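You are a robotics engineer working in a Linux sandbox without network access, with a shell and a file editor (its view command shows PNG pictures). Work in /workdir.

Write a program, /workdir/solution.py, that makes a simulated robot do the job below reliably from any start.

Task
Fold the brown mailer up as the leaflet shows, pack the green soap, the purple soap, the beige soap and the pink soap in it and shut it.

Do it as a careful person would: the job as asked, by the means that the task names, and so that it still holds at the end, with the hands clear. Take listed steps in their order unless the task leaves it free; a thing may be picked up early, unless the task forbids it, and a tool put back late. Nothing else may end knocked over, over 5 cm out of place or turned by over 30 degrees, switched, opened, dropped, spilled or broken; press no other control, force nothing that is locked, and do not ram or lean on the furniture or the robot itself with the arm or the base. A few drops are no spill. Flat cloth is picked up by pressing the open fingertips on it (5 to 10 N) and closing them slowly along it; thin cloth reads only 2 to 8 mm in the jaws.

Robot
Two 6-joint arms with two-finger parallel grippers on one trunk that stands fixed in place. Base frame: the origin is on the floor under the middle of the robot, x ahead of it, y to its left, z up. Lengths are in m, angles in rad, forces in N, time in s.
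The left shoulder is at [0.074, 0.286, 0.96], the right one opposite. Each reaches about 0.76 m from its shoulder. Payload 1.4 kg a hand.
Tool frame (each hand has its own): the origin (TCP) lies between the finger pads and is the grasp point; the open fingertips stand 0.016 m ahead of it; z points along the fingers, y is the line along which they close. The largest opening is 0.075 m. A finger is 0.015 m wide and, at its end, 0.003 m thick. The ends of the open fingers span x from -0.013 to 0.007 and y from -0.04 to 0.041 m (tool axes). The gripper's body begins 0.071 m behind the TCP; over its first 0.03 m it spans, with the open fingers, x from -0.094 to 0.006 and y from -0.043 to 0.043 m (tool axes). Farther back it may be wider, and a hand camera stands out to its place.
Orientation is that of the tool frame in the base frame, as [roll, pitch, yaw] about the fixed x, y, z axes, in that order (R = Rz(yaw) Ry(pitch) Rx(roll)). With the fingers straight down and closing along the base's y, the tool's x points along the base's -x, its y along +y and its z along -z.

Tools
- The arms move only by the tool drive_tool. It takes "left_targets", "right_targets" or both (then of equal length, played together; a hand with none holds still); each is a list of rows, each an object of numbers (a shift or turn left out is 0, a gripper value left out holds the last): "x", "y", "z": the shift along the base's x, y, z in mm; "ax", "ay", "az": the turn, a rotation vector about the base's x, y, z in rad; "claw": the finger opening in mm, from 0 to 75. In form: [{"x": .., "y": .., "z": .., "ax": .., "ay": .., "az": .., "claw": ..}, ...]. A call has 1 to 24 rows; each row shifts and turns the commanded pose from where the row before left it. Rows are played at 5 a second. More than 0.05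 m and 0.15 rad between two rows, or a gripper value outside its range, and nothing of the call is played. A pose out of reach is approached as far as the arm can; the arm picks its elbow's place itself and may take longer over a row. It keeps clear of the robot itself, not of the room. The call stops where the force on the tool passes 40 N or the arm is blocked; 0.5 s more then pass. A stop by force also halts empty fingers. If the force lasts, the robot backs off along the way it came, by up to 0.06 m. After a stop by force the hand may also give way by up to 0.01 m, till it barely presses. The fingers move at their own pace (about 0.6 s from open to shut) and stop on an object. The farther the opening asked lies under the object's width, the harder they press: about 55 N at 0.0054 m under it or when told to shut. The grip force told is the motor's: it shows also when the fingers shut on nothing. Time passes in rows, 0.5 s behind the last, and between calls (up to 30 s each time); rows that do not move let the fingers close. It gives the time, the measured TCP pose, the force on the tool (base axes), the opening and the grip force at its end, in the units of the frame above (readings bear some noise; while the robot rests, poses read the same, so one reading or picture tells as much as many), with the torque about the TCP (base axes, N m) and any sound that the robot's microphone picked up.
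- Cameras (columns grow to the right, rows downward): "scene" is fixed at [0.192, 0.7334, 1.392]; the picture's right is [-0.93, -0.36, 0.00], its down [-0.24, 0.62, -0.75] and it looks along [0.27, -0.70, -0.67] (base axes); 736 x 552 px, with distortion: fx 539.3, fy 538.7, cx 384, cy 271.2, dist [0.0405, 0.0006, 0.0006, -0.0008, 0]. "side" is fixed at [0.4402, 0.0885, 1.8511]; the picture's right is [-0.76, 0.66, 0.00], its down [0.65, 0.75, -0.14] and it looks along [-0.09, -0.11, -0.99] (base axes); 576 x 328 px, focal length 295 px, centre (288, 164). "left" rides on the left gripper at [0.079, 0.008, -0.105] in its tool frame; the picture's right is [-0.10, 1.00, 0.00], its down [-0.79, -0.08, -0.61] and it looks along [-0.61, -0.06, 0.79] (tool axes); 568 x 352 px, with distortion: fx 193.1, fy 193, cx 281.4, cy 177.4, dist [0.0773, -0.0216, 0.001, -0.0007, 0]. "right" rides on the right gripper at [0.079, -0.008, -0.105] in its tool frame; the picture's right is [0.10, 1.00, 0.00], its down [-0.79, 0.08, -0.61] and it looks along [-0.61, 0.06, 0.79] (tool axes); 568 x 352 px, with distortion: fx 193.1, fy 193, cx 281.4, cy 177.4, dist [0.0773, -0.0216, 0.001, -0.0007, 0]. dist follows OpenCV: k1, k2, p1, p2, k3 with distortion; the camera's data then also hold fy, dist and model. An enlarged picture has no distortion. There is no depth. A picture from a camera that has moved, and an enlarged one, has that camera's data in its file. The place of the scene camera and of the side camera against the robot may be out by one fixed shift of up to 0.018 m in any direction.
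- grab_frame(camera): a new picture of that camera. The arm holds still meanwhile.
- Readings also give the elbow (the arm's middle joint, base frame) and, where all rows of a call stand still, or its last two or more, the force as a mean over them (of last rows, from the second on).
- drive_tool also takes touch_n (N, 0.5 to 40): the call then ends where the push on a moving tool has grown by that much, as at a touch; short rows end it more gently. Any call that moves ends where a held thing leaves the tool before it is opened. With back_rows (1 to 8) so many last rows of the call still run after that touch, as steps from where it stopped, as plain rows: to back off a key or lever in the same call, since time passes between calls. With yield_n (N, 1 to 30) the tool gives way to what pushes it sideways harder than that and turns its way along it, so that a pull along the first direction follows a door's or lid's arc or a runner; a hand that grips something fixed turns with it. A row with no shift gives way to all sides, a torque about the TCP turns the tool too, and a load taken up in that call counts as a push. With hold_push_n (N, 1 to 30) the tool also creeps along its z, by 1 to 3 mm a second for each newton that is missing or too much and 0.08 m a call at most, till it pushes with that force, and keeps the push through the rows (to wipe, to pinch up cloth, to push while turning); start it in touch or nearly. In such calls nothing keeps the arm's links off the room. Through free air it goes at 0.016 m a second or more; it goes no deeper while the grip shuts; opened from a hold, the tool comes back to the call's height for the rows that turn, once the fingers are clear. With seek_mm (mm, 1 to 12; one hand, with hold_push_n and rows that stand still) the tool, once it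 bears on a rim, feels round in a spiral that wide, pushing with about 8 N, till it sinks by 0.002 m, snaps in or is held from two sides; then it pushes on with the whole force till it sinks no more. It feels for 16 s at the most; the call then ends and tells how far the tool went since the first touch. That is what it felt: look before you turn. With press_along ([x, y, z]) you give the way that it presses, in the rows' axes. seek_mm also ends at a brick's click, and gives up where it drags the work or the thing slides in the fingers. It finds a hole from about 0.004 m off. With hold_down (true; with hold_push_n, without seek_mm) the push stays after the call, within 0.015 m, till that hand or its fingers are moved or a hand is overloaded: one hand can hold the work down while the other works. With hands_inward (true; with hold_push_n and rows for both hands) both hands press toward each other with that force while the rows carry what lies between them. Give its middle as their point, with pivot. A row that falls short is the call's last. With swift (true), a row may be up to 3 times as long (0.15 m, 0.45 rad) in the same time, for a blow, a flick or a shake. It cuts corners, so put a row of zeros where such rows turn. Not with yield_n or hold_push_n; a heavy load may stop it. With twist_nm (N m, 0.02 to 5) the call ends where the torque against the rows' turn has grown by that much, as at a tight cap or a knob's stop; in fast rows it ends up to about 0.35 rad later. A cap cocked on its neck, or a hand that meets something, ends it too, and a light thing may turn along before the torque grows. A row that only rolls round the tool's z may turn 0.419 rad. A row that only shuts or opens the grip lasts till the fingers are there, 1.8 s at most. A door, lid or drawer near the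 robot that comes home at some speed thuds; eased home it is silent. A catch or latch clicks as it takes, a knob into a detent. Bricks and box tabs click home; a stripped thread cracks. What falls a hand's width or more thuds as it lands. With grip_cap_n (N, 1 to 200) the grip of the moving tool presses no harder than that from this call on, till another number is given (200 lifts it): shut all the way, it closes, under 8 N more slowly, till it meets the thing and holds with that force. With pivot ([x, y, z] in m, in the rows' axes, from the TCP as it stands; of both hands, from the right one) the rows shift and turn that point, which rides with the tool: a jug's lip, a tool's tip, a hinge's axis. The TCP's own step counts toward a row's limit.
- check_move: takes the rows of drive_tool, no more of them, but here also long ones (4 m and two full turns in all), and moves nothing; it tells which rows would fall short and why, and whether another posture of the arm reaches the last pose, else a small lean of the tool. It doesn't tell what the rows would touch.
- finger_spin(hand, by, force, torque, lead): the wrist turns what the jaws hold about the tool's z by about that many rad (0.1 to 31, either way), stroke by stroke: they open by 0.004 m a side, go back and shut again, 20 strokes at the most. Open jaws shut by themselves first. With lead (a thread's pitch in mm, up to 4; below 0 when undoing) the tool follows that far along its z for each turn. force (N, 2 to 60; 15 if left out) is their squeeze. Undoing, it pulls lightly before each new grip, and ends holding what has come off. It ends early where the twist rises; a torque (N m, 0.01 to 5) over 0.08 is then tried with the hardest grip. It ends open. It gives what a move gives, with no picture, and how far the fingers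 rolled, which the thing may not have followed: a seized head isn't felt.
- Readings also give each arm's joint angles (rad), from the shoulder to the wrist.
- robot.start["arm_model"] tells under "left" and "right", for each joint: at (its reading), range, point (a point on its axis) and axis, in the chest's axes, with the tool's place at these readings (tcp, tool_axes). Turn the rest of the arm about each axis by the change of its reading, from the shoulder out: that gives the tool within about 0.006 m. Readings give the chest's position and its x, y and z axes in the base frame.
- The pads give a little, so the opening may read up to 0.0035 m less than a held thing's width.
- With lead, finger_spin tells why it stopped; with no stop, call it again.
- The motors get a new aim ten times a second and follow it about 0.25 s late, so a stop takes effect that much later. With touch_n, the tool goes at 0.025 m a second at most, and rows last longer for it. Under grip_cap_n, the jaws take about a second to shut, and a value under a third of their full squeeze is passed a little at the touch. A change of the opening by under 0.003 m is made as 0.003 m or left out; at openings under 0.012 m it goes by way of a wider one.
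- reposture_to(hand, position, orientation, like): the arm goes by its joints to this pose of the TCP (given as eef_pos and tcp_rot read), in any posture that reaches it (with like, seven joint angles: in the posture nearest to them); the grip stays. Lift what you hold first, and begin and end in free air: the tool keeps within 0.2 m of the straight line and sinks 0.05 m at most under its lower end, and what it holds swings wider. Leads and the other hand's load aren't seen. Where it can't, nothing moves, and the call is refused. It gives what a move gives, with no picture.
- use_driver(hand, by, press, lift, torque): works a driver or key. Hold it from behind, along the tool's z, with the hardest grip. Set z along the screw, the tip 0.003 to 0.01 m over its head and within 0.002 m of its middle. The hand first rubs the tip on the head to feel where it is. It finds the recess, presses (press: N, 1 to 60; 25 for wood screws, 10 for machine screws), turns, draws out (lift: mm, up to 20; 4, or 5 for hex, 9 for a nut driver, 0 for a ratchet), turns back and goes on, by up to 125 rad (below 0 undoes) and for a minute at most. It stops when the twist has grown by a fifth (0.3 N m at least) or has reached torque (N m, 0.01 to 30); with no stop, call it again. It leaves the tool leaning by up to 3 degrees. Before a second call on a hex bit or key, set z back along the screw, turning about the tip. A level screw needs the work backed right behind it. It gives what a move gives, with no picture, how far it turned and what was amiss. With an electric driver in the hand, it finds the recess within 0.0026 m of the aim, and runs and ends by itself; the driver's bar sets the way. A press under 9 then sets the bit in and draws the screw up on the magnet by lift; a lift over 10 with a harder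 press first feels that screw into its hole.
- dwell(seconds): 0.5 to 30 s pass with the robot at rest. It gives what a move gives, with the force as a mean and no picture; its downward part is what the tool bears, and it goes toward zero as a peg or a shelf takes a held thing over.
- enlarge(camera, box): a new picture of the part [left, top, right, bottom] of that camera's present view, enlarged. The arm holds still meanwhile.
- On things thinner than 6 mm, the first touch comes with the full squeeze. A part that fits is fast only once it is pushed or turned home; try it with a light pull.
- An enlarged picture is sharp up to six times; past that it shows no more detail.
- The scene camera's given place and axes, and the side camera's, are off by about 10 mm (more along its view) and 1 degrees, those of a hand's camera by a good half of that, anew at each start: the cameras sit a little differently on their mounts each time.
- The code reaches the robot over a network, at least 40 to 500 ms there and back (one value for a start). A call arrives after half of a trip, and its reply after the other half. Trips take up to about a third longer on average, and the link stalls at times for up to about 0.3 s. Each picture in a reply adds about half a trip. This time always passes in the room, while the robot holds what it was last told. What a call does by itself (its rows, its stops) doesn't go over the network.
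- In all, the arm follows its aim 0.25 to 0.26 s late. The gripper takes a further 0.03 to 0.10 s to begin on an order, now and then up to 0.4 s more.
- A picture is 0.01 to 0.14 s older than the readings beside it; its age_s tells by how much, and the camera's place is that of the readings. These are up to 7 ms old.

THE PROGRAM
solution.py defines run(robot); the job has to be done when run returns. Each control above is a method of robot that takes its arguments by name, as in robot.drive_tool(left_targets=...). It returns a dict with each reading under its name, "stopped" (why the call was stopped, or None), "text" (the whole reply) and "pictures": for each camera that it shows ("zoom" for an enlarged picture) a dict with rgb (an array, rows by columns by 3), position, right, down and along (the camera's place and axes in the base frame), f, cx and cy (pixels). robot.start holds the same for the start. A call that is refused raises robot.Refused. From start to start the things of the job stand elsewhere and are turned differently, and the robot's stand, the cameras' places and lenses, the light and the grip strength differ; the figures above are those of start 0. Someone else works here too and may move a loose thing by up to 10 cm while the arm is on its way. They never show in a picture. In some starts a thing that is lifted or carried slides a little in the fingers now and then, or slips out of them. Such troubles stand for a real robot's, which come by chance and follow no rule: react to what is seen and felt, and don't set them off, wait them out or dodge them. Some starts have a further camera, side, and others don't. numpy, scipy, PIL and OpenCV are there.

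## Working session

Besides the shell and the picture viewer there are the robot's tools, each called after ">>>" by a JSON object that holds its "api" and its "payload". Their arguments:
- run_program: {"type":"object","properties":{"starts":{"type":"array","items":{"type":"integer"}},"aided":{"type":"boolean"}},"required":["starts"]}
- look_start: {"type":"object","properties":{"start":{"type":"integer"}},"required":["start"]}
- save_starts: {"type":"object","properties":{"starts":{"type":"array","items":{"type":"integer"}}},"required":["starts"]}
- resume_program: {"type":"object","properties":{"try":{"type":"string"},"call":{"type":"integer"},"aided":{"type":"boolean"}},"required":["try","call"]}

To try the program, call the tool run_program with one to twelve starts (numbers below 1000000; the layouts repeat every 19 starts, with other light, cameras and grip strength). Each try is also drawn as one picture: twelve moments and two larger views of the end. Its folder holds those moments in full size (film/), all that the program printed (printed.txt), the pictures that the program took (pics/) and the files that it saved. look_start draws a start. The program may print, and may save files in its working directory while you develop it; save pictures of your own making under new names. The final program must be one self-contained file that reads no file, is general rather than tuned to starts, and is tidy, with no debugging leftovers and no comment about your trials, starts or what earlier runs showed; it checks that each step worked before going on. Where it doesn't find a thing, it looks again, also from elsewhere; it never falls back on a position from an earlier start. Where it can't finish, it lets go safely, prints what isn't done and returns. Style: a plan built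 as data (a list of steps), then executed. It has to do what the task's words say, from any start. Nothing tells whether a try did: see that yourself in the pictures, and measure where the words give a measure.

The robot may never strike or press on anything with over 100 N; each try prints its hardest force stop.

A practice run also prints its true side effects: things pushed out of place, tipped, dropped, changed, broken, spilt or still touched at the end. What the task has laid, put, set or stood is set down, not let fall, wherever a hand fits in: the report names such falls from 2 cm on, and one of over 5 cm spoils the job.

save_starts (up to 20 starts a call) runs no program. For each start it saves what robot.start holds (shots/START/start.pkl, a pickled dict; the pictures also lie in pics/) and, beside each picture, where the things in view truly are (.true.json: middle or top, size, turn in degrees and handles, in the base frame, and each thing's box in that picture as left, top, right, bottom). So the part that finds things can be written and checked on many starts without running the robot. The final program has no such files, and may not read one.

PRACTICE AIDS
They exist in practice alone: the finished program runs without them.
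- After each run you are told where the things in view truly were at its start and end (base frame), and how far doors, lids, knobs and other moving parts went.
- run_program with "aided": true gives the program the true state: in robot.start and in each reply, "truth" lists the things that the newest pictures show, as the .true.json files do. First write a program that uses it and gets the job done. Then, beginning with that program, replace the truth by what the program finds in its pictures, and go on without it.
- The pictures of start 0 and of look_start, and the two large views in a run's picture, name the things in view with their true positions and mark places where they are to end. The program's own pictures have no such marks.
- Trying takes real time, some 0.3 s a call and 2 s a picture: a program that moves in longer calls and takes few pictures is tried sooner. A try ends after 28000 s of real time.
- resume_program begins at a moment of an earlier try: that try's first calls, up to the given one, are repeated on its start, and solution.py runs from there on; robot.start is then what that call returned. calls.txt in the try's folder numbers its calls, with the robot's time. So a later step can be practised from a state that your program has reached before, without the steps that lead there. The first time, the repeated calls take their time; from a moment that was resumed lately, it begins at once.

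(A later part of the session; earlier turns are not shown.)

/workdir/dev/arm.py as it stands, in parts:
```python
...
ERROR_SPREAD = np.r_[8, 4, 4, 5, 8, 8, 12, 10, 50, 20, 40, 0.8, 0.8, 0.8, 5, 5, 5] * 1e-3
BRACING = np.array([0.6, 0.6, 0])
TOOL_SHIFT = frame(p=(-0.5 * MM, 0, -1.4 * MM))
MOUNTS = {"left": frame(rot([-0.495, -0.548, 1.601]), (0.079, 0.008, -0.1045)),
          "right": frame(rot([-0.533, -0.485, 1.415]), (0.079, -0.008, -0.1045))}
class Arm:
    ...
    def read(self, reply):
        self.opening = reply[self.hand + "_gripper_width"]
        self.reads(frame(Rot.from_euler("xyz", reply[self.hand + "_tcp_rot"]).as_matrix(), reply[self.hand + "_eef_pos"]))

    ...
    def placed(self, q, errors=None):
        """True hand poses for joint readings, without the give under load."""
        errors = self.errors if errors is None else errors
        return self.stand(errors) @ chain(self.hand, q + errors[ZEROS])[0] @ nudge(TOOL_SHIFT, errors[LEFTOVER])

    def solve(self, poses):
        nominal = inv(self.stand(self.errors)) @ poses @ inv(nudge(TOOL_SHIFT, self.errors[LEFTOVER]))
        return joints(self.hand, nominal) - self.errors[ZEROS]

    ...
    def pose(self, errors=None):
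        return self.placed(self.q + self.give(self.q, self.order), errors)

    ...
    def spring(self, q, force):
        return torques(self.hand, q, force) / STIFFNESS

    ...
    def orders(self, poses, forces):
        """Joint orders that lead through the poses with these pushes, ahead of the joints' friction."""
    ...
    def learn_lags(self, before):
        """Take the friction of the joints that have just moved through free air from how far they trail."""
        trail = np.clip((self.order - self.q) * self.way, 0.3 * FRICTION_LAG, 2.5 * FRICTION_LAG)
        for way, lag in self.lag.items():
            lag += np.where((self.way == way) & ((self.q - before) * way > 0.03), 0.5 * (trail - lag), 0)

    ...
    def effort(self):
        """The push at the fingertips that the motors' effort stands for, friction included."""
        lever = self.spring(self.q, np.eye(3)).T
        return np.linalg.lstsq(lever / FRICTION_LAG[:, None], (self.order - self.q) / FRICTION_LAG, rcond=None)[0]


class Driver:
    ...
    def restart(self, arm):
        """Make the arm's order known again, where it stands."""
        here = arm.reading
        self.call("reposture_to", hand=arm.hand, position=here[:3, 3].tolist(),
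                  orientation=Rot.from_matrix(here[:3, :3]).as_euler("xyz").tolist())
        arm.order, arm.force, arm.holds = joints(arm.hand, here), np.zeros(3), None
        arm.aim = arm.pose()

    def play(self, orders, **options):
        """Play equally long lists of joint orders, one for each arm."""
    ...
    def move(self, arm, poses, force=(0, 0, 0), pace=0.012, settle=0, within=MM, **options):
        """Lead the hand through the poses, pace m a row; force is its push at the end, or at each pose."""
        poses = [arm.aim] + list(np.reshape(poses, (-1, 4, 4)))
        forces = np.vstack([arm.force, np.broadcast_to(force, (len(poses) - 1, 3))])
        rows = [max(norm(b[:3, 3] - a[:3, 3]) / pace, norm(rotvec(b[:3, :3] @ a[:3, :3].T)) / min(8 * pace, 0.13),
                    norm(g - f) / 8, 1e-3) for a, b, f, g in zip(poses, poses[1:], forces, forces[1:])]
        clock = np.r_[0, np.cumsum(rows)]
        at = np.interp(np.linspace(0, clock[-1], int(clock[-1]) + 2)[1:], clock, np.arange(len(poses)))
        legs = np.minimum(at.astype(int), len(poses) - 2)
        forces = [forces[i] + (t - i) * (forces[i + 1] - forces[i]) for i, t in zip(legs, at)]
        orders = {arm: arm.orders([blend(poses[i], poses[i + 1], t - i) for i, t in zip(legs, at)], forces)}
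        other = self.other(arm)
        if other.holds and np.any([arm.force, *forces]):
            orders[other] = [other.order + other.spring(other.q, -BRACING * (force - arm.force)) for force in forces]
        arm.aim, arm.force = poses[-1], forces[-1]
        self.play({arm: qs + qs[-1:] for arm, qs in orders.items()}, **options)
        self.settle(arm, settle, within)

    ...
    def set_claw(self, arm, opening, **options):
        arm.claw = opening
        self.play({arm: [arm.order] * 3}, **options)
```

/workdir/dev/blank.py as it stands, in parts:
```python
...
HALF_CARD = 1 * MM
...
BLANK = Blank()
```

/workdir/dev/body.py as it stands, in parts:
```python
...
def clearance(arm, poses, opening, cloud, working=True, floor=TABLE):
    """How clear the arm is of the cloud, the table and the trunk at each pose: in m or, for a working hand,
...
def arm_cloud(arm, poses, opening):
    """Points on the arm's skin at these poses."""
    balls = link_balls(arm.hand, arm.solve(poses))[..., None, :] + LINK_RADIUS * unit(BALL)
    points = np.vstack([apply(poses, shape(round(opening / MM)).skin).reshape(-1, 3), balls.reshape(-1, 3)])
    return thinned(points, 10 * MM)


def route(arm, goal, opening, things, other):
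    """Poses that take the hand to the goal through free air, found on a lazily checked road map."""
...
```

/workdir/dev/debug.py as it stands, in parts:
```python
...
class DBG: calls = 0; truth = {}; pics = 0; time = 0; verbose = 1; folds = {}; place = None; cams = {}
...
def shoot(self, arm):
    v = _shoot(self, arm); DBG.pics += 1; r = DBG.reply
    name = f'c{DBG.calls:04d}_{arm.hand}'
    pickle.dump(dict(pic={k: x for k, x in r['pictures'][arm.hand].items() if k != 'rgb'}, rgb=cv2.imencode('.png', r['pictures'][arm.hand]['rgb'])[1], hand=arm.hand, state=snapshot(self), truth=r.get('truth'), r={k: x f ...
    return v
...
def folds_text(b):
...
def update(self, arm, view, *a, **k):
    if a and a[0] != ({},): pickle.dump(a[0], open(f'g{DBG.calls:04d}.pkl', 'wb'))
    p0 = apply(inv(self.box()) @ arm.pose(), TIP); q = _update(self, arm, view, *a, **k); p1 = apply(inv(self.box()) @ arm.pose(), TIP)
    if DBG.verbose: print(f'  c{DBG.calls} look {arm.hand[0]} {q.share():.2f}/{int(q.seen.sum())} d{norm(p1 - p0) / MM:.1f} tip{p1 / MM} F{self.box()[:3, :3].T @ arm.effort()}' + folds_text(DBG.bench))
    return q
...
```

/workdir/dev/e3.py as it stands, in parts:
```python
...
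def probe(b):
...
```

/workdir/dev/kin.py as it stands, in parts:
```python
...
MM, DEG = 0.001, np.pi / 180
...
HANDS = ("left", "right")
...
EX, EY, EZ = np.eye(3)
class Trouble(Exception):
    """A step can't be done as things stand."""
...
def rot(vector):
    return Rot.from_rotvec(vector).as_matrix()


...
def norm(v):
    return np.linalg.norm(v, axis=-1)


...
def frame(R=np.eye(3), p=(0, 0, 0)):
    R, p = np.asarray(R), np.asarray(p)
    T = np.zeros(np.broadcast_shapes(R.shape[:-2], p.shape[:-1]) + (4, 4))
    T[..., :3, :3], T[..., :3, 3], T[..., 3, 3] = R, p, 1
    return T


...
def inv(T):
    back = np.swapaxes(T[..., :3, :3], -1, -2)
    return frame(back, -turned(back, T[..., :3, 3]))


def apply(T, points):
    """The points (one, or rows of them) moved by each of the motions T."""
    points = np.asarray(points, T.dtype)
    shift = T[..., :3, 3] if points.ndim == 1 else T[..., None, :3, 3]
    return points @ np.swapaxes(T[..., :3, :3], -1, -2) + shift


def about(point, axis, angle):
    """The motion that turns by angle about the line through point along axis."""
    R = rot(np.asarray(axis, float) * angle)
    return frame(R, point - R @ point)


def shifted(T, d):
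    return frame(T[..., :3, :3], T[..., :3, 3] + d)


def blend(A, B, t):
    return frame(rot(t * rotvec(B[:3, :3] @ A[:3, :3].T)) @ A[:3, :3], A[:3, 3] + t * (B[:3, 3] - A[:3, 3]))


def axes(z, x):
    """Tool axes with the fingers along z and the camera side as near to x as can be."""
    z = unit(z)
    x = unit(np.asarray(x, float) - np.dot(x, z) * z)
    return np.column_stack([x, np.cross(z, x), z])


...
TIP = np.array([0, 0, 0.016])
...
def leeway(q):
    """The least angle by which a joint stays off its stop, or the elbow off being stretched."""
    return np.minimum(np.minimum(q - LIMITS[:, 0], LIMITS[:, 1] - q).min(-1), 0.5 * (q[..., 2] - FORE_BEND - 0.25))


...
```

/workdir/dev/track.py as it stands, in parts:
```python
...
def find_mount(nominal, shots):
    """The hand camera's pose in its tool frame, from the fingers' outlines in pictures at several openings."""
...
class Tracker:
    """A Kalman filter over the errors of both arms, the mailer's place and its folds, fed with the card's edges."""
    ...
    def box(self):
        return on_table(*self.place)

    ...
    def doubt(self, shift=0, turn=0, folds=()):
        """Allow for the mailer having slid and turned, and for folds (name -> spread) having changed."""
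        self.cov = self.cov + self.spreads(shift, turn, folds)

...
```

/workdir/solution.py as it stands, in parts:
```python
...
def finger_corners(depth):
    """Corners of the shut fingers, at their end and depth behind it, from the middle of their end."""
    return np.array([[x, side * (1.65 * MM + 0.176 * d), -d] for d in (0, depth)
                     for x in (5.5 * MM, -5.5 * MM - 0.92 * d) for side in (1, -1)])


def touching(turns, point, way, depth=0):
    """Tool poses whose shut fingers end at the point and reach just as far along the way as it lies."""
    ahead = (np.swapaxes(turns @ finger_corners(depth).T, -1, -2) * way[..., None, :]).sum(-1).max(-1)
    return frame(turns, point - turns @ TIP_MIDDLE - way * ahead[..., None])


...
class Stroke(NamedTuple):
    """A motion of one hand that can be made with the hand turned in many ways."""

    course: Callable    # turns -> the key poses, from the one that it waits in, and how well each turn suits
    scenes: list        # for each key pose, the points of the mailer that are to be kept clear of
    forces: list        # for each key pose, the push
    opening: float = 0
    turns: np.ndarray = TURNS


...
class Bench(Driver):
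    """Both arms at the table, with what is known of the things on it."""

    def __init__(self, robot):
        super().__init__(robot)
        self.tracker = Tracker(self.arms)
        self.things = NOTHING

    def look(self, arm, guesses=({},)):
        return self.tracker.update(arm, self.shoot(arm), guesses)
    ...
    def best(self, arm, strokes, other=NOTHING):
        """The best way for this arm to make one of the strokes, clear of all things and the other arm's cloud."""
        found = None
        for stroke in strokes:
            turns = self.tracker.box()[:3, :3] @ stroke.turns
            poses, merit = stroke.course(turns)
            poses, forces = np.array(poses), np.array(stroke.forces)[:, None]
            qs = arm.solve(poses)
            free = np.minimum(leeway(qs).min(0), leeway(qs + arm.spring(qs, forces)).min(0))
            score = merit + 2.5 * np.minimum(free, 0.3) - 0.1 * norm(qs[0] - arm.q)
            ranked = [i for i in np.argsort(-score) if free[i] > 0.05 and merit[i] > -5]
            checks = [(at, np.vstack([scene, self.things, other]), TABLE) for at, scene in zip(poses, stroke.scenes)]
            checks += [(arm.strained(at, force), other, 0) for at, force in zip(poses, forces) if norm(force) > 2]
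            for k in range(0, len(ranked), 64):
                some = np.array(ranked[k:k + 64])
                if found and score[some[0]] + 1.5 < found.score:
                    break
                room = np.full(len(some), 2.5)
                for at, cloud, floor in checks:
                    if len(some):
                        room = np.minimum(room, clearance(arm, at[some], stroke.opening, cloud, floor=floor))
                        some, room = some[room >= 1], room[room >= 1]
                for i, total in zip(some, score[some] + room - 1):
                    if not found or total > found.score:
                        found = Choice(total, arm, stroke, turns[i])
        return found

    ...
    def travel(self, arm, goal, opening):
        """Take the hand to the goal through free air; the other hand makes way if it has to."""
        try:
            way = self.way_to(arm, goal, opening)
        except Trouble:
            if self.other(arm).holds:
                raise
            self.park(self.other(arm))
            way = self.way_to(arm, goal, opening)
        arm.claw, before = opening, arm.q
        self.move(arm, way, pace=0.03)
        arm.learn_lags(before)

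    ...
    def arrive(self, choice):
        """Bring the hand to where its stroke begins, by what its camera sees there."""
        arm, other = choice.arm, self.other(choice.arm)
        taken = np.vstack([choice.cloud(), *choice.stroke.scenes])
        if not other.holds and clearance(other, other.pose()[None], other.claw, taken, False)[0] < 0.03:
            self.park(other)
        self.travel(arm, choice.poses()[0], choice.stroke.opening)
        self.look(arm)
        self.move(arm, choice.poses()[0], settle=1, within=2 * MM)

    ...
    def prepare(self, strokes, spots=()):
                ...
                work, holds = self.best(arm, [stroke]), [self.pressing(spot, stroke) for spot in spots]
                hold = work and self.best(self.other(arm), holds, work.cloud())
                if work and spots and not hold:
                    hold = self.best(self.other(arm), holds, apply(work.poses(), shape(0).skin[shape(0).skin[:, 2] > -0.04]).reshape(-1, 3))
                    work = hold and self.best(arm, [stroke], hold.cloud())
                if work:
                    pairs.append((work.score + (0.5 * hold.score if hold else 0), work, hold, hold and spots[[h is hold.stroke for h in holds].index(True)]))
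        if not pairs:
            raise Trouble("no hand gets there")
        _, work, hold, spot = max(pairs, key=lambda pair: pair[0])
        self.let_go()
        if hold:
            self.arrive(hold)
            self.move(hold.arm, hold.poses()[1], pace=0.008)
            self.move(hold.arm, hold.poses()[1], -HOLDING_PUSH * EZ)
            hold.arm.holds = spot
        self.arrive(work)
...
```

```bash
cd /workdir && cat dev/debug.py dev/e0.py dev/e2.py dev/build.py dev/show.py dev/lib.py dev/last.sh; cat /tmp/e.py | tail -8; cat runs/025_start11/printed.txt | head -80
```

```text
# ================================================================ DEV ONLY
import pickle, base64, zlib, time, traceback, copy
from PIL import Image
np.set_printoptions(suppress=True, linewidth=200, precision=1)
class DBG: calls = 0; truth = {}; pics = 0; time = 0; verbose = 1; folds = {}; place = None; cams = {}
def short(n): return ''.join(w[0] for w in n.split()) + {'wall top': 'T', 'wing': 'g', 'lid': 'id'}.get(n.split(' ', 1)[-1], '')
_call = Driver.call
def call(self, tool, **kw):
    r = _call(self, tool, **kw); DBG.calls += 1; DBG.time = r.get('time', DBG.time)
    for t in r.get('truth') or []:
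        DBG.truth[t['name']] = t
    DBG.fresh = {t['name'][13:].replace('lid wing', 'wing'): t['now'] for t in r.get('truth') or [] if 'now' in t}
    for k, v in r.items():
        if tool != 'check_move' and ((k == 'stopped' and v) or any(w in k for w in ('reach', 'sound', 'hear', 'short', 'micro'))): print(f'   !! c{DBG.calls} {k}: {str(v)[:150]}')
    DBG.reply = r
    for h, a in self.arms.items():
        if tool == 'drive_tool' and h + '_targets' in kw and norm(r[h + '_ft_force']) > 27: print(f'   ! c{DBG.calls} {h} ft', r[h + '_ft_force'], 'mine', a.effort(), 'q', a.q, 'tau', (a.order - a.q) * STIFFNESS)
    return r
Driver.call = call
def snapshot(b):
    t = b.tracker
    return copy.deepcopy(dict(arms={h: dict(a.__dict__) for h, a in b.arms.items()}, tracker={k: v for k, v in t.__dict__.items() if k != 'arms'}))
def restore(b, s):
    for h, a in b.arms.items(): a.__dict__.update(copy.deepcopy(s['arms'][h]))
    b.tracker.__dict__.update(copy.deepcopy(s['tracker'])); b.tracker.adopt(b.tracker.state)
_shoot = Bench.shoot
def shoot(self, arm):
    v = _shoot(self, arm); DBG.pics += 1; r = DBG.reply
    name = f'c{DBG.calls:04d}_{arm.hand}'
    pickle.dump(dict(pic={k: x for k, x in r['pictures'][arm.hand].items() if k != 'rgb'}, rgb=cv2.imencode('.png', r['pictures'][arm.hand]['rgb'])[1], hand=arm.hand, state=snapshot(self), truth=r.get('truth'), r={k: x for k, x in r.items() if k not in ('pictures', 'truth')}), open(name + '.pkl', 'wb'))
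    return v
Bench.shoot = shoot
def folds_text(b):
    o = ''
    for i, n in enumerate(BLANK.names):
        a, t = b.tracker.folds[i] / DEG, DBG.fresh.get(n)
        if i and (abs(a - DBG.folds.get(n, (0, 0))[0]) > 1.5 or (t is not None and abs(t - DBG.folds.get(n, (0, 0))[1]) > 1.5)):
            o += f' {short(n)}={a:.0f}~{b.tracker.spread(n) / DEG:.0f}' + (f'({t:.0f})' if t is not None else ''); DBG.folds[n] = (a, t if t is not None else a)
    m = DBG.truth.get('brown mailer')
    if m:
        p = (round(m['centre'][0] * 1e3), round(m['centre'][1] * 1e3), round(m['centre'][2] * 1e3), round(m['yaw']), m['tilt'])
        if p != DBG.place: o += f' M{p} est{b.tracker.place * [1e3, 1e3, 1 / DEG]}'
        DBG.place = p
    return o
_update = Tracker.update
def update(self, arm, view, *a, **k):
    if a and a[0] != ({},): pickle.dump(a[0], open(f'g{DBG.calls:04d}.pkl', 'wb'))
    p0 = apply(inv(self.box()) @ arm.pose(), TIP); q = _update(self, arm, view, *a, **k); p1 = apply(inv(self.box()) @ arm.pose(), TIP)
    if DBG.verbose: print(f'  c{DBG.calls} look {arm.hand[0]} {q.share():.2f}/{int(q.seen.sum())} d{norm(p1 - p0) / MM:.1f} tip{p1 / MM} F{self.box()[:3, :3].T @ arm.effort()}' + folds_text(DBG.bench))
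    return q
Tracker.update = update
def describe(b, c):
    R = b.tracker.box()[:3, :3].T @ c.turn
    return f'{c.arm.hand[0]} s{c.score:.1f} z{np.round(R[:, 2] * 10).astype(int)} x{np.round(R[:, 0] * 10).astype(int)}'
_prepare = Bench.prepare
_arrive = Bench.arrive
def arrive(self, c, *a, **k):
    if DBG.verbose: print(f'  c{DBG.calls} arrive', describe(self, c))
    return _arrive(self, c, *a, **k)
Bench.arrive = arrive
def zoom(b, tag, cam='scene', half=0.16, p=None):
    if cam not in DBG.cams: DBG.cams[cam] = b.call('grab_frame', camera=cam)['pictures'][cam]
    c = DBG.cams[cam]; d = (b.tracker.box()[:3, 3] + [0, 0, 0.05] if p is None else p) - c['position']; z = d @ c['along']
    u = c['cx'] + c['f'] * d @ c['right'] / z; v = c['cy'] + c['f'] * d @ c['down'] / z; H, W = c['rgb'].shape[:2]; h = half * c['f'] / z; w = h * W / H
    r = b.call('enlarge', camera=cam, box=[int(max(0, u - w)), int(max(0, v - h)), int(min(W, u + w)), int(min(H, v + h))])
    Image.fromarray(r['pictures']['zoom']['rgb']).save(f'z{DBG.calls:04d}_{tag}.png'); print(f'  c{DBG.calls} zoom {tag}' + folds_text(b))
def save_state(b, k):
    s = snapshot(b)
    s['bench'] = {n: v for n, v in b.__dict__.items() if n not in ('robot', 'arms', 'tracker', 'holder')}
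    s['calls'] = DBG.calls; s['step'] = k
    pickle.dump(s, open(f'state{k:02d}.pkl', 'wb'))
def run(robot):
    if STATE:
        b = BENCH.__new__(BENCH); b.robot = robot; b.arms = {h: Arm.__new__(Arm) for h in HANDS}; b.tracker = Tracker.__new__(Tracker); b.tracker.arms = b.arms
    else: b = BENCH(robot)
    DBG.bench = b; first = 0; t0 = time.time(); DBG.fresh = {}
    for t in robot.start.get('truth') or []: DBG.truth[t['name']] = t
    if STATE:
        s = pickle.loads(zlib.decompress(base64.b64decode(STATE))); restore(b, s); b.__dict__.update(s['bench']); first = s['step']; DBG.calls = s['calls']
    for k, step in list(enumerate(STEPS))[first:]:
        save_state(b, k); print(f'== {k} c{DBG.calls} t{DBG.time:.0f} real{time.time() - t0:.0f} cpu{time.process_time():.0f}', step[0].__name__, *[x for x in step[1:] if not isinstance(x, list)])
        try: step[0](b, *step[1:])
        except Exception:
            print(traceback.format_exc()[-900:]); break
    else: save_state(b, len(STEPS))
    print(f'== end c{DBG.calls} t{DBG.time:.0f} real{time.time() - t0:.0f}')
BENCH=Folder
def setup(b):
    m=DBG.truth['brown mailer']; b.tracker.place[:]=m['centre'][0],m['centre'][1],m['yaw']*DEG
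    b.calibrate()
    for a in b.arms.values(): b.look(a)
def bend(b,name,spots,angle,holds=(),wedge=0): b.bend(name,spots,angle*DEG,[(x*MM,y*MM) for x,y in holds],wedge)
def fold(b,name,spots,goal,holds=(),wedge=0,tol=3):
    i=BLANK.index[name]
    for k in range(4):
        now=b.tracker.folds[i]/DEG
        if abs(now-goal)<tol: return
        bend(b,name,spots,goal+20*np.sign(goal-now),holds,wedge if now<50 else 0)
exec_src=None
BENCH=Folder
def setup(b):
    m=DBG.truth['brown mailer']; b.tracker.place[:]=m['centre'][0],m['centre'][1],m['yaw']*DEG
    b.calibrate()
    for a in b.arms.values(): b.look(a)
def prying(b,name,spot,lean,top=55):
    def course(turns):
        edge,out,normal=b.rim(spot,b.tracker.folds)
        land=touching(turns,edge-HALF_CARD*EZ+5*MM*out,-EZ)
        poses=[shifted(land,0.015*EZ),land]
        z=turns[...,2]; along=np.cross(out,EZ)
        tilt=np.arctan2(-z@out,-z[...,2])
        merit=3*np.abs(turns[...,1]@out)-3*np.abs(z@along)-np.abs(tilt-lean*DEG)/(8*DEG)
        return poses,merit
    states=[b.folded(**{name:a*DEG}) for a in (0,0)]
    return Stroke(course,[without(b.mailer_cloud(f),b.rim(spot,f)[0]) for f in states],[0*EZ,-15*b.rim(spot,states[0])[1]])
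def prep(b):
    c=b.prepare([prying(b,'front wall',np.array([-22,-108.3])*MM,0)],[(0,0.02),(0,0.035)]); b.work=(c.arm.hand,c.turn)
def trial(b,lean,push,top,pace,down=-2,roll=0):
    name='front wall'; spot=np.array([-22,-108.3])*MM; arm=b.arms[b.work[0]]; DBG.verbose=0
    i=BLANK.index[name]; b.tracker.folds[i]=0
    edge,out,normal=b.rim(spot,b.tracker.folds); turn=rot(np.cross(EZ,out)*lean*DEG)@rot(EZ*roll*DEG)@b.work[1]
    at=touching(turn,edge+HALF_CARD*EZ*0,-out,1*MM); at=shifted(at,EZ*(touching(turn,edge-HALF_CARD*EZ,-EZ)[2,3]-at[2,3])); land=shifted(at,4*MM*out)
    b.move(arm,shifted(land,0.01*EZ+2*MM*out),settle=1)
    b.move(arm,land,-2*EZ,pace=0.005)
    b.move(arm,[at,at],[-2*EZ-4*out,down*EZ-push*out],pace=0.004)
    L=lambda:f'{apply(inv(b.tracker.box())@arm.pose(),TIP)/MM}{b.tracker.box()[:3,:3].T@arm.effort()}'
    o=L()
    hinge=apply(b.tracker.frames()[i],BLANK.crease[i]); axis=b.tracker.frames()[i][:3,:3]@BLANK.axis[i]
    poses=[];forces=[]; lever=norm(np.cross(edge-hinge,axis))
    for a in np.linspace(0,top,4)[1:]*DEG:
        M=about(hinge,axis,a); poses.append(shifted(at,apply(M,edge)-edge))
        forces.append(M[:3,:3]@(-push*out+EZ*0.17/lever*min(1,a/DEG/20)))
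    b.move(arm,poses,forces,pace=pace)
    o+=' > '+L(); b.shoot(arm); o+=f" {DBG.fresh.get(name)}"; b.call('dwell',seconds=2); b.shoot(arm); o+=f" {DBG.fresh.get(name)}"
    b.move(arm,shifted(arm.aim,0.012*out)); b.tracker.doubt(2*MM,DEG); b.look(arm)
    print('   ',o,DBG.fresh.get(name))
STEPS=[(setup,),(prep,)]+[(trial,*a) for a in [(0,10,14,0.012),(0,15,14,0.012),(0,10,14,0.003),(10,10,14,0.012),(20,10,14,0.012),(-10,10,14,0.012),(0,6,14,0.012),(10,15,14,0.005,0),(0,10,14,0.012,-2,30),(30,10,14,0.012),(45,10,14,0.012)]]
import sys,glob,pickle,base64,zlib,ast,os
# build.py exp.py [run step]
mods=os.environ.get('MODS','kin cam blank body arm track bench skills').split()
src=''.join(open(f'/workdir/dev/{m}.py').read() for m in mods)+open('/workdir/dev/debug.py').read()+'\n'+open(sys.argv[1]).read()
st=''
if len(sys.argv)>2:
    d=sorted(glob.glob(f'/workdir/runs/{sys.argv[2]}*'))[0]; raw=open(f'{d}/state{int(sys.argv[3]):02d}.pkl','rb').read(); st=base64.b64encode(zlib.compress(raw)).decode()
    print('resume',os.path.basename(d),'call',pickle.loads(raw)['calls'])
src+=f'\nSTATE={st!r}\n'; ast.parse(src); open('/workdir/solution.py','w').write(src)
# show.py run call... : replay the tracker on saved pictures and draw the model
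import sys,os; sys.path.insert(0,'/workdir/dev'); os.environ.setdefault('MODS','kin cam blank body arm track')
from lib import *
import copy
def rebuild(f):
    d=pickle.load(open(f,'rb')); d['pic']['rgb']=cv2.imdecode(d['rgb'],1); arms={h:Arm.__new__(Arm) for h in HANDS}; tr=Tracker.__new__(Tracker); tr.arms=arms
    for h,a in arms.items(): a.__dict__.update(d['state']['arms'][h])
    tr.__dict__.update(d['state']['tracker']); tr.adopt(tr.state)
    g=os.path.dirname(f)+'/g'+os.path.basename(f)[1:5]+'.pkl'; d['guess']=pickle.load(open(g,'rb')) if os.path.exists(g) else ({},)
    d['true']={t['name'][13:].replace('lid wing','wing'):t['now'] for t in d['truth'] or [] if 'now' in t}
    return d,tr,arms[d['hand']],View(d['pic'])
def draw(im,tr,arm,v,col,S=1):
    uv,n,free,owner,H=tr.edges(arm,v,tr.hidden(arm,v))[:5]
    for p,f in zip(uv,free): cv2.circle(im,tuple(np.round((p*S+(S-1)/2)*16).astype(int)),14,col if f else (col[0],255,col[2]),-1,cv2.LINE_AA,4)
def files(run,calls):
    fs=sorted(glob.glob(f'/workdir/runs/{run}*/c0*.pkl')+glob.glob(f'/workdir/runs/{run}*/c[1-9]*.pkl'))
    return [f for f in fs if not calls or int(os.path.basename(f)[1:5]) in calls]
if __name__=='__main__':
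    ims=[]; S=int(os.environ.get('S',1)); mode=os.environ.get('D','pf')
    for f in files(sys.argv[1],[int(c) for c in sys.argv[2:]]):
        d,tr,arm,v=rebuild(f); im=cv2.resize(d['pic']['rgb'],None,fx=S,fy=S,interpolation=cv2.INTER_CUBIC)
        if 'p' in mode: draw(im,tr,arm,v,(255,0,0),S)
        q=tr.update(arm,v,d['guess']).share()
        if 'f' in mode: draw(im,tr,arm,v,(0,0,255),S)
        cv2.putText(im,os.path.basename(f)[:-4]+' %.2f'%q,(4,14),0,0.5,(255,255,0)); ims.append(im)
    montage(ims,cols=int(os.environ.get('C',3)))
import sys,glob,pickle,numpy as np,cv2,os
from PIL import Image
from scipy.optimize import least_squares
from scipy import ndimage
np.set_printoptions(suppress=True,linewidth=200,precision=2)
for _f in os.environ.get('MODS','kin cam').split(): exec(compile(open(f'/workdir/dev/{_f}.py').read(),f'/workdir/dev/{_f}.py','exec'))
rad,deg=np.radians,np.degrees
def load(f):
    d=pickle.load(open(f[:-4]+'.pkl','rb')); d['pic']['rgb']=np.array(Image.open(f[:-4]+'.png').convert('RGB')); d['name']=f; return d
def reading(r,h): return frame(Rot.from_euler('xyz',r[h+'_tcp_rot']).as_matrix(),r[h+'_eef_pos'])
def montage(ims,out='/tmp/m.png',cols=3):
    h=max(i.shape[0] for i in ims); w=max(i.shape[1] for i in ims); W=np.zeros((h*((len(ims)+cols-1)//cols),w*cols,3),np.uint8)
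    for k,i in enumerate(ims): W[k//cols*h:k//cols*h+i.shape[0],k%cols*w:k%cols*w+i.shape[1]]=np.clip(i,0,255)
    Image.fromarray(W).save(out)
#!/bin/bash
rm -f /tmp/m.png; cd /workdir; d=$(ls -d runs/* | tail -1); echo $d; cut -c1-${W:-220} $d/printed.txt | tail -${T:-200}
[ -n "$1" ] && (cd $d; python3 ../../dev/mont.py /tmp/m.png ${C:-4} ${P:-500} $(ls $@))
exit 0
def fold(b,name,spots,goal,holds=(),wedge=0,tol=3):
    i=BLANK.index[name]
    for k in range(4):
        now=b.tracker.folds[i]/DEG
        if abs(now-goal)<tol: return
        bend(b,name,spots,goal+20*np.sign(goal-now),holds,wedge if now<50 else 0)
STEPS=[(setup,),(fold,'front wall',[(22,-108.3),(-22,-108.3)],86,[(0,20),(0,35)],9),(zoom,'fw'),
 (fold,'back wall',[(92,206.8),(-92,206.8)],86,[(50,0),(-50,0),(0,-20)],6),(zoom,'bw')]
== 1 c18 t0 real0 cpu0 fold front wall 86 9
  c18 arrive r s2.9 z[-6  0 -8] x[ 7 -4 -5]
  c20 look r 0.91/243 d6.0 tip[ 8.9 24.4 25.9] F[-1.5  0.1 -1. ] M(373, 154, 741, -109, 0) est[ 377.8  153.7 -108.3]
  c24 arrive l s3.5 z[  0   2 -10] x[10  0  0]
  c26 look l 0.92/132 d2.0 tip[ -22.2 -121.2   10.8] F[ 2.4  2.6 -5.4]
  c32 look l 0.98/116 d0.7 tip[-29.8 -41.4  39.9] F[ 0.2 -0.1 -1.6] M(373, 153, 741, -109, 0) est[ 376.9  154.8 -108.6]
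  c34 look l 0.98/126 d0.6 tip[-24.3 -66.5  47.8] F[-0.4 -0.9  1.4]
  c36 look l 0.98/127 d0.5 tip[ -23.4 -107.2   44.2] F[-1.5 -2.   3.2]
  c36 arrive l s3.7 z[  0   2 -10] x[10  0  0]
  c38 look l 0.93/132 d0.4 tip[ -23.2 -118.5   12.1] F[ 0.6  1.8 -6.2] M(373, 154, 741, -109, 0) est[ 378.   155.2 -108.5]
  c44 look l 0.98/116 d0.6 tip[-31.8 -40.   39. ] F[ 0.4 -0.2 -1.6] M(374, 153, 741, -109, 0) est[ 377.6  154.9 -108.7]
  c46 look l 0.98/126 d0.3 tip[-24.6 -67.5  47.4] F[-0.1 -0.4 -0.1]
  c48 look l 0.98/126 d0.3 tip[ -21.5 -106.1   44.6] F[-2.  -2.2  4.1]
  c48 arrive l s3.6 z[  0   2 -10] x[10  0  0]
  c50 look l 0.92/132 d0.3 tip[ -23.  -116.4   12.1] F[ 0.6  2.1 -6.7]
  c56 look l 0.98/118 d0.3 tip[-31.9 -44.7  39. ] F[ 0.2  0.8 -1.1]
  c58 look l 0.98/127 d0.4 tip[-25.6 -67.3  46.4] F[-0.1 -0.6  0.9]
  c60 look l 0.97/126 d0.7 tip[ -22.  -107.7   43.6] F[-1.7 -2.2  4.4]
  c60 arrive l s3.6 z[  0   2 -10] x[10  0  0]
  c62 look l 0.92/131 d0.2 tip[ -23.3 -116.2   12.5] F[ 1.6  2.1 -5.2]
  c68 look l 0.98/116 d0.3 tip[-31.4 -41.4  40. ] F[ 0.8  1.3 -3.8]
  c70 look l 0.98/125 d0.4 tip[-24.3 -68.3  47.2] F[-0.2 -0.4  0.3]
  c72 look l 0.98/126 d0.5 tip[ -23.3 -107.    44.9] F[-1.3 -1.4  1.9]
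== 2 c72 t83 real99 cpu6 zoom fw
  c74 zoom fw
== 3 c74 t83 real102 cpu6 fold back wall 86 6
  c76 arrive l s2.6 z[ 0  7 -7] x[10  0  0]
  c79 look l 0.96/140 d1.2 tip[-51.9  -9.4  22.3] F[-0.1 -0.9  1.8] M(375, 154, 741, -109, 0) est[ 378.1  155.5 -108.6]
  c83 arrive r s3.1 z[-6  0 -8] x[ 6  7 -4]
  c85 look r 0.90/260 d0.5 tip[ 93.4 211.9  13.3] F[-1.9  0.7 -1.8]
  c92 look r 0.93/292 d2.5 tip[ 95.2 173.5  31.5] F[ 1.9 -0.8  2.7] M(374, 154, 741, -109, 0) est[ 379.1  153.8 -108.8]
  c94 look r 0.96/300 d0.7 tip[ 93.8 134.9 111.6] F[ 2.4 -0.9  3.1]
  c96 look r 0.98/312 d0.2 tip[101.7 153.6 122.6] F[ 3.4 -1.7  6.7]
  c96 arrive r s3.2 z[-6  0 -8] x[ 6  7 -4]
  c98 look r 0.90/256 d0.2 tip[ 97.1 216.4  11.4] F[-1.2  0.7 -0.7]
  c104 look r 0.93/292 d0.3 tip[ 96.5 176.   32.5] F[ 2.1 -1.   3. ]
  c106 look r 0.97/297 d0.6 tip[ 93.3 134.4 111.9] F[ 2.4 -0.9  3.1]
  c108 look r 0.99/313 d0.4 tip[101.9 153.6 122.9] F[ 3.2 -1.8  6.6]
  c108 arrive r s3.2 z[-6  0 -8] x[ 6  7 -4]
  c110 look r 0.90/259 d0.4 tip[ 95.8 215.7  12.7] F[-1.3  0.9 -1. ]
  c116 look r 0.93/293 d0.4 tip[ 94.9 174.9  32.6] F[ 2.1 -0.8  3.2]
  c118 look r 0.97/299 d0.5 tip[ 94.1 133.8 110. ] F[ 2.4 -0.8  3.1]
  c120 look r 0.99/314 d0.4 tip[102.3 154.  120.9] F[ 3.4 -1.7  6.8]
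  c120 arrive r s3.2 z[-6  0 -8] x[ 6  7 -4]
  c122 look r 0.89/257 d0.3 tip[ 97.2 216.8  11.3] F[-1.3  0.7 -0.8]
  c128 look r 0.92/293 d0.4 tip[ 98.1 172.8  29.2] F[ 2.1 -0.7  3.4]
  c130 look r 0.97/300 d0.1 tip[ 94.6 133.6 110.5] F[ 2.8 -1.1  3.4]
  c132 look r 0.98/312 d0.7 tip[102.  152.7 120.1] F[ 3.5 -1.8  7.2]
== 4 c132 t171 real239 cpu11 zoom bw
  c133 zoom bw
== end c133 t171 real240
```

```bash
cd /workdir && cp dev/bench.py dev/old/bench_press.py && cp dev/skills.py dev/old/skills_press.py && python3 - <<'E'
import re
s=open('dev/arm.py').read()
s=s.replace("BRACING = np.array([0.6, 0.6, 0])\n","")
s=s.replace('''        orders = {arm: arm.orders([blend(poses[i], poses[i + 1], t - i) for i, t in zip(legs, at)], forces)}
        other = self.other(arm)
        if other.holds and np.any([arm.force, *forces]):
            orders[other] = [other.order + other.spring(other.q, -BRACING * (force - arm.force)) for force in forces]
        arm.aim, arm.force = poses[-1], forces[-1]
        self.play({arm: qs + qs[-1:] for arm, qs in orders.items()}, **options)
''','''        orders = arm.orders([blend(poses[i], poses[i + 1], t - i) for i, t in zip(legs, at)], forces)
        arm.aim, arm.force = poses[-1], forces[-1]
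        self.play({arm: orders + orders[-1:]}, **options)
''')
open('dev/arm.py','w').write(s)
E
cat > dev/bench.py <<'E'


# ---------------------------------------------------------------- choosing hands and postures

TURNS = np.array([rot(EZ * way) @ rot(EY * tilt) @ rot(EZ * roll) @ axes(-EZ, -EX)
                  for tilt in np.arange(0, 73, 12) * DEG
                  for way in np.arange(0, 360 if tilt else 1, 22.5) * DEG
                  for roll in np.arange(0, 360, 22.5) * DEG])
PARKED = {hand: frame(axes(-EZ, -EX), (0.3, 0.45 * side, 1.0)) for hand, side in zip(HANDS, (1, -1))}
TIP_MIDDLE = np.array([0.5, 0, 16]) * MM
NOTHING = np.array([[0, 0, -9.0]])


def finger_corners(depth):
    """Corners of the shut fingers, at their end and depth behind it, from the middle of their end."""
    return np.array([[x, side * (1.65 * MM + 0.176 * d), -d] for d in (0, depth)
                     for x in (5.5 * MM, -5.5 * MM - 0.92 * d) for side in (1, -1)])


def touching(turns, point, way, depth=0):
    """Tool poses whose shut fingers end at the point and reach just as far along the way as it lies."""
    ahead = (np.swapaxes(turns @ finger_corners(depth).T, -1, -2) * way[..., None, :]).sum(-1).max(-1)
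    return frame(turns, point - turns @ TIP_MIDDLE - way * ahead[..., None])


def straddling(across, inward, most):
    """Turns of a hand that closes along across, with its fingers within an angle of inward."""
    return np.array([rot(across * lean) @ axes(inward, np.cross(across, inward) * flip)
                     for lean in np.arange(-most, most + 1, 5) * DEG for flip in (1, -1)])


def backed(poses, distance):
    return shifted(poses, -distance * poses[..., :3, 2])


def without(cloud, points, radius=0.02):
    return cloud[norm(cloud[:, None] - np.reshape(points, (-1, 3))).min(1) > radius]


class Stroke(NamedTuple):
    """A motion of one hand that can be made with the hand turned in many ways."""

    course: Callable    # turns -> the key poses, from the one that it waits in, and how well each turn suits
    turns: np.ndarray
    scenes: list        # for each key pose, the points of the mailer that are to be kept clear of
    opening: float = 0
    about: object = None


class Choice(NamedTuple):
    score: float
    arm: Arm
    stroke: Stroke
    turn: np.ndarray

    def poses(self):
        return np.array(self.stroke.course(self.turn)[0])

    def cloud(self):
        return arm_cloud(self.arm, self.poses(), self.stroke.opening)


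class Bench(Driver):
    """Both arms at the table, with what is known of the things on it."""

    def __init__(self, robot):
        super().__init__(robot)
        self.tracker = Tracker(self.arms)
        self.things = NOTHING

    def look(self, arm, guesses=({},)):
        return self.tracker.update(arm, self.shoot(arm), guesses)

    def mailer_cloud(self, folds=None):
        return BLANK.cloud(self.tracker.frames(folds))

    def body(self, arm):
        return arm_cloud(arm, np.array([arm.pose(), arm.placed(arm.order)]), arm.opening)

    def best(self, arm, strokes, other=NOTHING):
        """The best way for this arm to make one of the strokes, clear of all things and the other arm's cloud."""
        found = None
        for stroke in strokes:
            poses, merit = stroke.course(stroke.turns)
            poses = np.array(poses)
            qs = arm.solve(poses)
            free = leeway(qs).min(0)
            score = merit + 2.5 * np.minimum(free, 0.3) - 0.1 * norm(qs[0] - arm.q)
            ranked = [i for i in np.argsort(-score) if free[i] > 0.07 and merit[i] > -5]
            clouds = [np.vstack([scene, self.things, other]) for scene in stroke.scenes]
            for k in range(0, len(ranked), 64):
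                some = np.array(ranked[k:k + 64])
                if found and score[some[0]] + 1.5 < found.score:
                    break
                room = np.full(len(some), 2.5)
                for at, cloud in zip(poses, clouds):
                    if len(some):
                        room = np.minimum(room, clearance(arm, at[some], stroke.opening, cloud))
                        some, room = some[room >= 1], room[room >= 1]
                for i, total in zip(some, score[some] + room - 1):
                    if not found or total > found.score:
                        found = Choice(total, arm, stroke, stroke.turns[i])
        return found

    def way_to(self, arm, goal, opening):
        return route(arm, goal, max(opening, arm.claw), np.vstack([self.mailer_cloud(), self.things]), self.body(self.other(arm)))

    def travel(self, arm, goal, opening):
        """Take the hand to the goal through free air; the other hand makes way if it has to."""
        try:
            way = self.way_to(arm, goal, opening)
        except Trouble:
            if self.other(arm).holds:
                raise
            self.park(self.other(arm))
            way = self.way_to(arm, goal, opening)
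        arm.claw, before = opening, arm.q
        self.move(arm, way, pace=0.03)
        arm.learn_lags(before)

    def park(self, arm):
        self.move(arm, self.way_to(arm, PARKED[arm.hand], arm.claw), pace=0.035)

    def arrive(self, choice):
        """Bring the hand to where its stroke begins, by what its camera sees there."""
        arm, other = choice.arm, self.other(choice.arm)
        taken = np.vstack([choice.cloud(), *choice.stroke.scenes])
        if not other.holds and clearance(other, other.pose()[None], other.claw, taken, False)[0] < 0.03:
            self.park(other)
        self.travel(arm, choice.poses()[0], choice.stroke.opening)
        self.look(arm)
        self.move(arm, choice.poses()[0], settle=1, within=2 * MM)

    def alone(self, strokes):
        """Bring the better hand to one of the strokes, with the other one free."""
        self.let_go()
        choices = [c for c in (self.best(arm, strokes) for arm in self.arms.values()) if c]
        if not choices:
            raise Trouble("no hand gets there")
        choice = max(choices, key=lambda c: c.score)
        self.arrive(choice)
        return choice

    def let_go(self):
        pass
E
cat > dev/skills.py <<'E'


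# ---------------------------------------------------------------- folding

SPRING_BACK = 20 * DEG
CREASE_STRENGTH = 0.95      # N m for each m of crease
HEEL, PINCH_ROOM, PINCH_PUSH, PINCH_GRIP = 8 * MM, 8 * MM, 16, 8


class Folder(Bench):
    """The ways in which the hands work the card."""

    def calibrate(self):
        """Find where each hand's camera sits."""
        for arm, side in zip(self.arms.values(), (1, -1)):
            self.restart(arm)
            self.move(arm, frame(axes(-EZ, -EX), (0.4, 0.24 * side, 0.93)), pace=0.03)
            shots = []
            for opening in (0.075, 0.05, 0.025):
                self.set_claw(arm, opening)
                shots.append((self.shoot(arm), arm.opening))
            arm.mount, share = find_mount(MOUNTS[arm.hand], shots)
            if share < 0.6:
                raise Trouble(f"the {arm.hand} camera doesn't show its fingers")

    def folded(self, name, angle):
        folds = self.tracker.folds.copy()
        folds[BLANK.index[name]] = angle
        return folds

    def pinching(self, x, swing):
        """One finger stands on the base and the other takes the front wall's rim; the hand swings about the first."""
        now = self.tracker.folds[BLANK.index["front wall"]]
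        span = HEEL + 52.1 * MM * np.cos(now) + HALF_CARD * np.sin(now)
        foot = np.array([x, -56.2 * MM + HEEL, HALF_CARD])

        def course(turns):
            standing = about(foot, -EX, -2.5 * DEG) @ touching(turns, foot - EY * (span + PINCH_ROOM) / 2, -EZ)
            pivot = foot - EY * (PINCH_ROOM / 2 + MM)
            poses = [shifted(standing, 0.015 * EZ)] + [about(pivot, -EX, a) @ standing for a in np.linspace(0, swing + 2.5 * DEG, 4)]
            return self.tracker.box() @ np.array(poses), -4 * turns[..., 2, 2] - 4
        scenes = []
        for angle in (now, *np.linspace(now, now + swing, 4)):
            frames = self.tracker.frames(self.folded("front wall", angle))
            scenes.append(without(BLANK.cloud(frames), [apply(frames[0], foot), apply(frames[1], [x, -0.1083, 0])], 0.045))
        return Stroke(course, straddling(EY, -EZ, 30), scenes, span + PINCH_ROOM)

    def pinch(self, angle):
        now = self.tracker.folds[BLANK.index["front wall"]]
        swing = min(45 * DEG, angle + SPRING_BACK - now)
        work = self.alone([self.pinching(x * MM, swing) for x in (25, -25, 55, -55)])
        arm, poses = work.arm, work.poses()
        self.move(arm, poses[1], pace=0.006)
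        self.move(arm, poses[1], -PINCH_PUSH / 2 * EZ)
        self.set_claw(arm, work.stroke.opening - PINCH_ROOM - 4 * MM, grip_cap_n=PINCH_GRIP)
        self.probe(arm, 'shut')
        self.move(arm, poses[1:], -PINCH_PUSH * EZ, pace=0.012)
        self.probe(arm, 'up')
        back = max(0, 1 - SPRING_BACK / swing)
        self.move(arm, blend(poses[1], poses[-1], back), -PINCH_PUSH / 2 * EZ)
        self.set_claw(arm, work.stroke.opening)
        self.move(arm, shifted(arm.aim, 0.015 * EZ))
        self.tracker.doubt(5 * MM, 2 * DEG, {"front wall": 10 * DEG})
        self.look(arm, [{"front wall": now + a} for a in (swing - SPRING_BACK, 0)])
E
python3 - <<'E'
s=open('/workdir/dev/debug.py').read()
s=s.replace('''    R = b.tracker.box()[:3, :3].T @ c.turn
''','''    R = b.tracker.box()[:3, :3].T @ c.poses()[0][:3, :3]
''').replace("_prepare = Bench.prepare\n","")
s=s.replace("def zoom(b, tag","""def probe(b, arm, tag=''):
    b.shoot(arm); T = inv(b.tracker.box()) @ arm.pose()
    print(f'  c{DBG.calls} probe {tag} tip{apply(T, TIP) / MM} z{T[:3, 2] * 10} w{arm.opening / MM:.1f} F{b.tracker.box()[:3, :3].T @ arm.effort()}' + folds_text(b))
Bench.probe = probe
def zoom(b, tag""")
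open('/workdir/dev/debug.py','w').write(s)
E
cat > dev/e0.py <<'E'
BENCH=Folder
def setup(b):
    m=DBG.truth['brown mailer']; b.tracker.place[:]=m['centre'][0],m['centre'][1],m['yaw']*DEG
    b.calibrate()
    for a in b.arms.values(): b.look(a)
def pinch(b,a): b.pinch(a*DEG)
E
(cat dev/e0.py; echo "STEPS=[(setup,),(pinch,86),(pinch,86),(pinch,86),(pinch,86),(zoom,'fw')]") > /tmp/e.py; python3 dev/build.py /tmp/e.py 024 1
```

```text
resume 024_start11 call 18
```

>>> {"api": "resume_program", "payload": {"try": "024_start11", "call": 18, "aided": true}}

```text
start 11: the program ran to its end; ended at 94 s after 58 calls; force stops 0; side effects: none; picture: runs/026_start11/film.png
truly, at the start (base frame, m): brown mailer middle [0.373, 0.154, 0.741], turned -109.0 degrees; green soap middle [0.428, -0.239, 0.754], turned 149.0 degrees; brown mailer inside top [0.377, 0.152, 0.742], turned -109.0 degrees; purple soap middle [0.358, -0.204, 0.754], turned 152.0 degrees; beige soap middle [0.396, -0.303, 0.754], turned 155.0 degrees; pink soap middle [0.326, -0.269, 0.754], turned 158.0 degrees; green soap tray middle [0.377, -0.254, 0.745], turned 154.0 degrees; brown mailer right front ear middle [0.261, 0.077, 0.741], turned to -0.0 degrees (shut 90.0, open 0.0); brown mailer right wall top middle [0.327, 0.019, 0.741], turned to 0.0 degrees (shut 90.0, open 0.0); brown mailer right inner wall middle [0.318, -0.008, 0.741], turned to 0.0 degrees (shut 90.0, open 0.0); brown mailer right outer wall middle [0.337, 0.046, 0.741], turned to -0.0 degrees (shut 90.0, open 0.0); brown mailer right back ear middle [0.415, 0.024, 0.741], turned to 0.0 degrees (shut 90.0, open 0.0); brown mailer front wall middle [0.295, 0.18, 0.741], turned to 0.0 degrees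 (shut 90.0, open 0.0); brown mailer back wall middle [0.451, 0.127, 0.741], turned to -0.0 degrees (shut 90.0, open 0.0); brown mailer right lid wing middle [0.498, 0.009, 0.741], turned to 0.0 degrees (shut 90.0, open 0.0); brown mailer left front ear middle [0.332, 0.283, 0.741], turned to -0.0 degrees (shut 90.0, open 0.0)
truly, at the end (base frame, m): brown mailer middle [0.368, 0.156, 0.741], turned -110.0 degrees; green soap middle [0.428, -0.239, 0.754], turned 149.0 degrees; brown mailer inside top [0.372, 0.155, 0.743], turned -110.0 degrees; purple soap middle [0.358, -0.204, 0.754], turned 152.0 degrees; beige soap middle [0.396, -0.303, 0.754], turned 155.0 degrees; pink soap middle [0.326, -0.269, 0.754], turned 158.0 degrees; brown mailer right front ear middle [0.255, 0.081, 0.741], turned to 0.0 degrees (shut 90.0, open 0.0); brown mailer front wall middle [0.29, 0.184, 0.741], turned to 0.1 degrees (shut 90.0, open 0.0); brown mailer right outer wall middle [0.33, 0.049, 0.741], turned to 0.0 degrees (shut 90.0, open 0.0); brown mailer right wall top middle [0.32, 0.022, 0.741], turned to -0.0 degrees (shut 90.0, open 0.0); brown mailer right inner wall middle [0.311, -0.005, 0.741], turned to -0.0 degrees (shut 90.0, open 0.0); brown mailer right back ear middle [0.408, 0.027, 0.741], turned to 0.0 degrees (shut 90.0, open 0.0); brown mailer back wall middle [0.446, 0.129, 0.741], turned to -0.0 degrees (shut 90.0, open 0.0); brown mailer left front ear middle [0.328, 0.286, 0.741], turned to 0.0 degrees (shut 90.0, open 0.0); brown mailer left outer wall middle [0.406, 0.263, 0.741], turned to 0.1 degrees (shut 90.0, open 0.0); brown mailer left wall top middle [0.416, 0.291, 0.741], turned to -0.0 degrees (shut 90.0, open 0.0)
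truly, parts that move: brown mailer right front ear turns from 90 (shut) to 0 (open) degrees: -0 at the start, -0 to -0 on the way, 0 at the end; brown mailer right wall top turns from 90 (shut) to 0 (open) degrees: 0 at the start, 0 to 0 on the way, -0 at the end; brown mailer right inner wall turns from 90 (shut) to 0 (open) degrees: 0 at the start, 0 to 0 on the way, -0 at the end; brown mailer right outer wall turns from 90 (shut) to 0 (open) degrees: -0 at the start, -0 to -0 on the way, 0 at the end; brown mailer right back ear turns from 90 (shut) to 0 (open) degrees: 0 at the start, 0 to 0 on the way, 0 at the end; brown mailer front wall turns from 90 (shut) to 0 (open) degrees: 0 at the start, 0 to 0.1 on the way, 0.1 at the end; brown mailer back wall turns from 90 (shut) to 0 (open) degrees: -0 at the start, -0 to -0 on the way, -0 at the end; brown mailer right lid wing turns from 90 (shut) to 0 (open) degrees: 0 at the start, 0 to 0 on the way, 0 at the end
== 1 c18 t0 real0 cpu0 pinch 86
  c18 arrive r s1.7 z[-3  0 -9] x[ 9  0 -3]
  c20 look r 0.89/193 d6.8 tip[ 61.  -92.7  15.1] F[-1.6  0.2 -5.6] M(373, 154, 741, -109, 0) est[ 377.5  153.7 -108.6]
  c26 probe shut tip[ 54.2 -85.7   3.4] z[-3.4  0.4 -9.4] w56.0 F[ -1.7   1.  -14. ] M(370, 155, 741, -109, 0) est[ 377.5  153.7 -108.6]
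  c28 probe up tip[ 52.4 -72.   24.4] z[-3.4 -6.5 -6.8] w54.6 F[  0.1   1.1 -14.2]
  c32 look r 0.90/125 d1.2 tip[ 57.9 -80.9  21.2] F[1.3 1.8 5.3] M(372, 154, 741, -109, 0) est[ 378.4  154.6 -108.7]
== 2 c32 t38 real22 cpu1 pinch 86
  c32 arrive r s1.7 z[-3  0 -9] x[ 9  0 -3]
  c34 look r 0.87/167 d1.4 tip[ 58.6 -90.1   8.8] F[-0.1  0.8  3.7]
  c40 probe shut tip[ 54.8 -84.5   3.1] z[-3.4  0.4 -9.4] w56.6 F[ -1.8  -0.4 -13.7] M(369, 155, 741, -109, 0) est[ 377.7  154.5 -108.7]
  c42 probe up tip[ 53.1 -71.7  24.1] z[-3.4 -6.5 -6.8] w55.4 F[  0.6   1.  -13.8]
  c46 look r 0.89/128 d1.4 tip[ 57.4 -78.8  21.5] F[1.2 1.8 5.5] M(370, 155, 741, -109, 0) est[ 377.4  155.6 -108.9]
== 3 c46 t57 real41 cpu2 pinch 86
  c46 arrive r s1.7 z[-3  0 -9] x[ 9  0 -3]
  c48 look r 0.88/195 d1.1 tip[ 53.7 -87.1  14.8] F[-0.3  0.8  2.8]
  c54 probe shut tip[ 53.4 -82.4   2.9] z[-3.5  0.4 -9.4] w57.4 F[ -1.8   0.1 -13.7] M(368, 156, 741, -109, 0) est[ 376.7  155.4 -108.9]
  c56 probe up tip[ 51.9 -69.7  24.4] z[-3.4 -6.4 -6.8] w55.7 F[  0.4   0.8 -13.8]
  c60 look r 0.89/129 d1.1 tip[ 58.4 -77.9  21.3] F[1.1 1.6 5.7] M(369, 156, 741, -109, 0) est[ 376.3  156.2 -109. ]
== 4 c60 t75 real61 cpu2 pinch 86
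  c60 arrive r s1.7 z[-3  0 -9] x[ 9  0 -3]
  c62 look r 0.88/194 d1.2 tip[ 54.4 -86.6  14.7] F[-0.3  0.7  3.1]
  c68 probe shut tip[ 54.4 -84.4   3.1] z[-3.4  0.4 -9.4] w57.7 F[ -1.9   1.9 -14.2] M(367, 157, 741, -110, 0) est[ 375.5  156.1 -109. ]
  c70 probe up tip[ 52.7 -72.1  24.6] z[-3.4 -6.5 -6.8] w56.3 F[  0.5   1.  -14. ]
  c74 look r 0.90/132 d1.4 tip[ 56.9 -79.1  23.6] F[1.2 2.  6. ] M(368, 156, 741, -110, 0) est[ 374.6  157.  -109.1]
== 5 c74 t93 real81 cpu3 zoom fw
  c76 zoom fw
== end c76 t93 real82
```

```bash
cd /workdir && S=2 C=2 D=p python3 dev/show.py 026 26 28 68 70 && python3 -c "
from PIL import Image
im=Image.open('/tmp/m.png'); print(im.size); im.resize((1500,930)).save('/tmp/m.png')"
```

```text
(2272, 1408)
```

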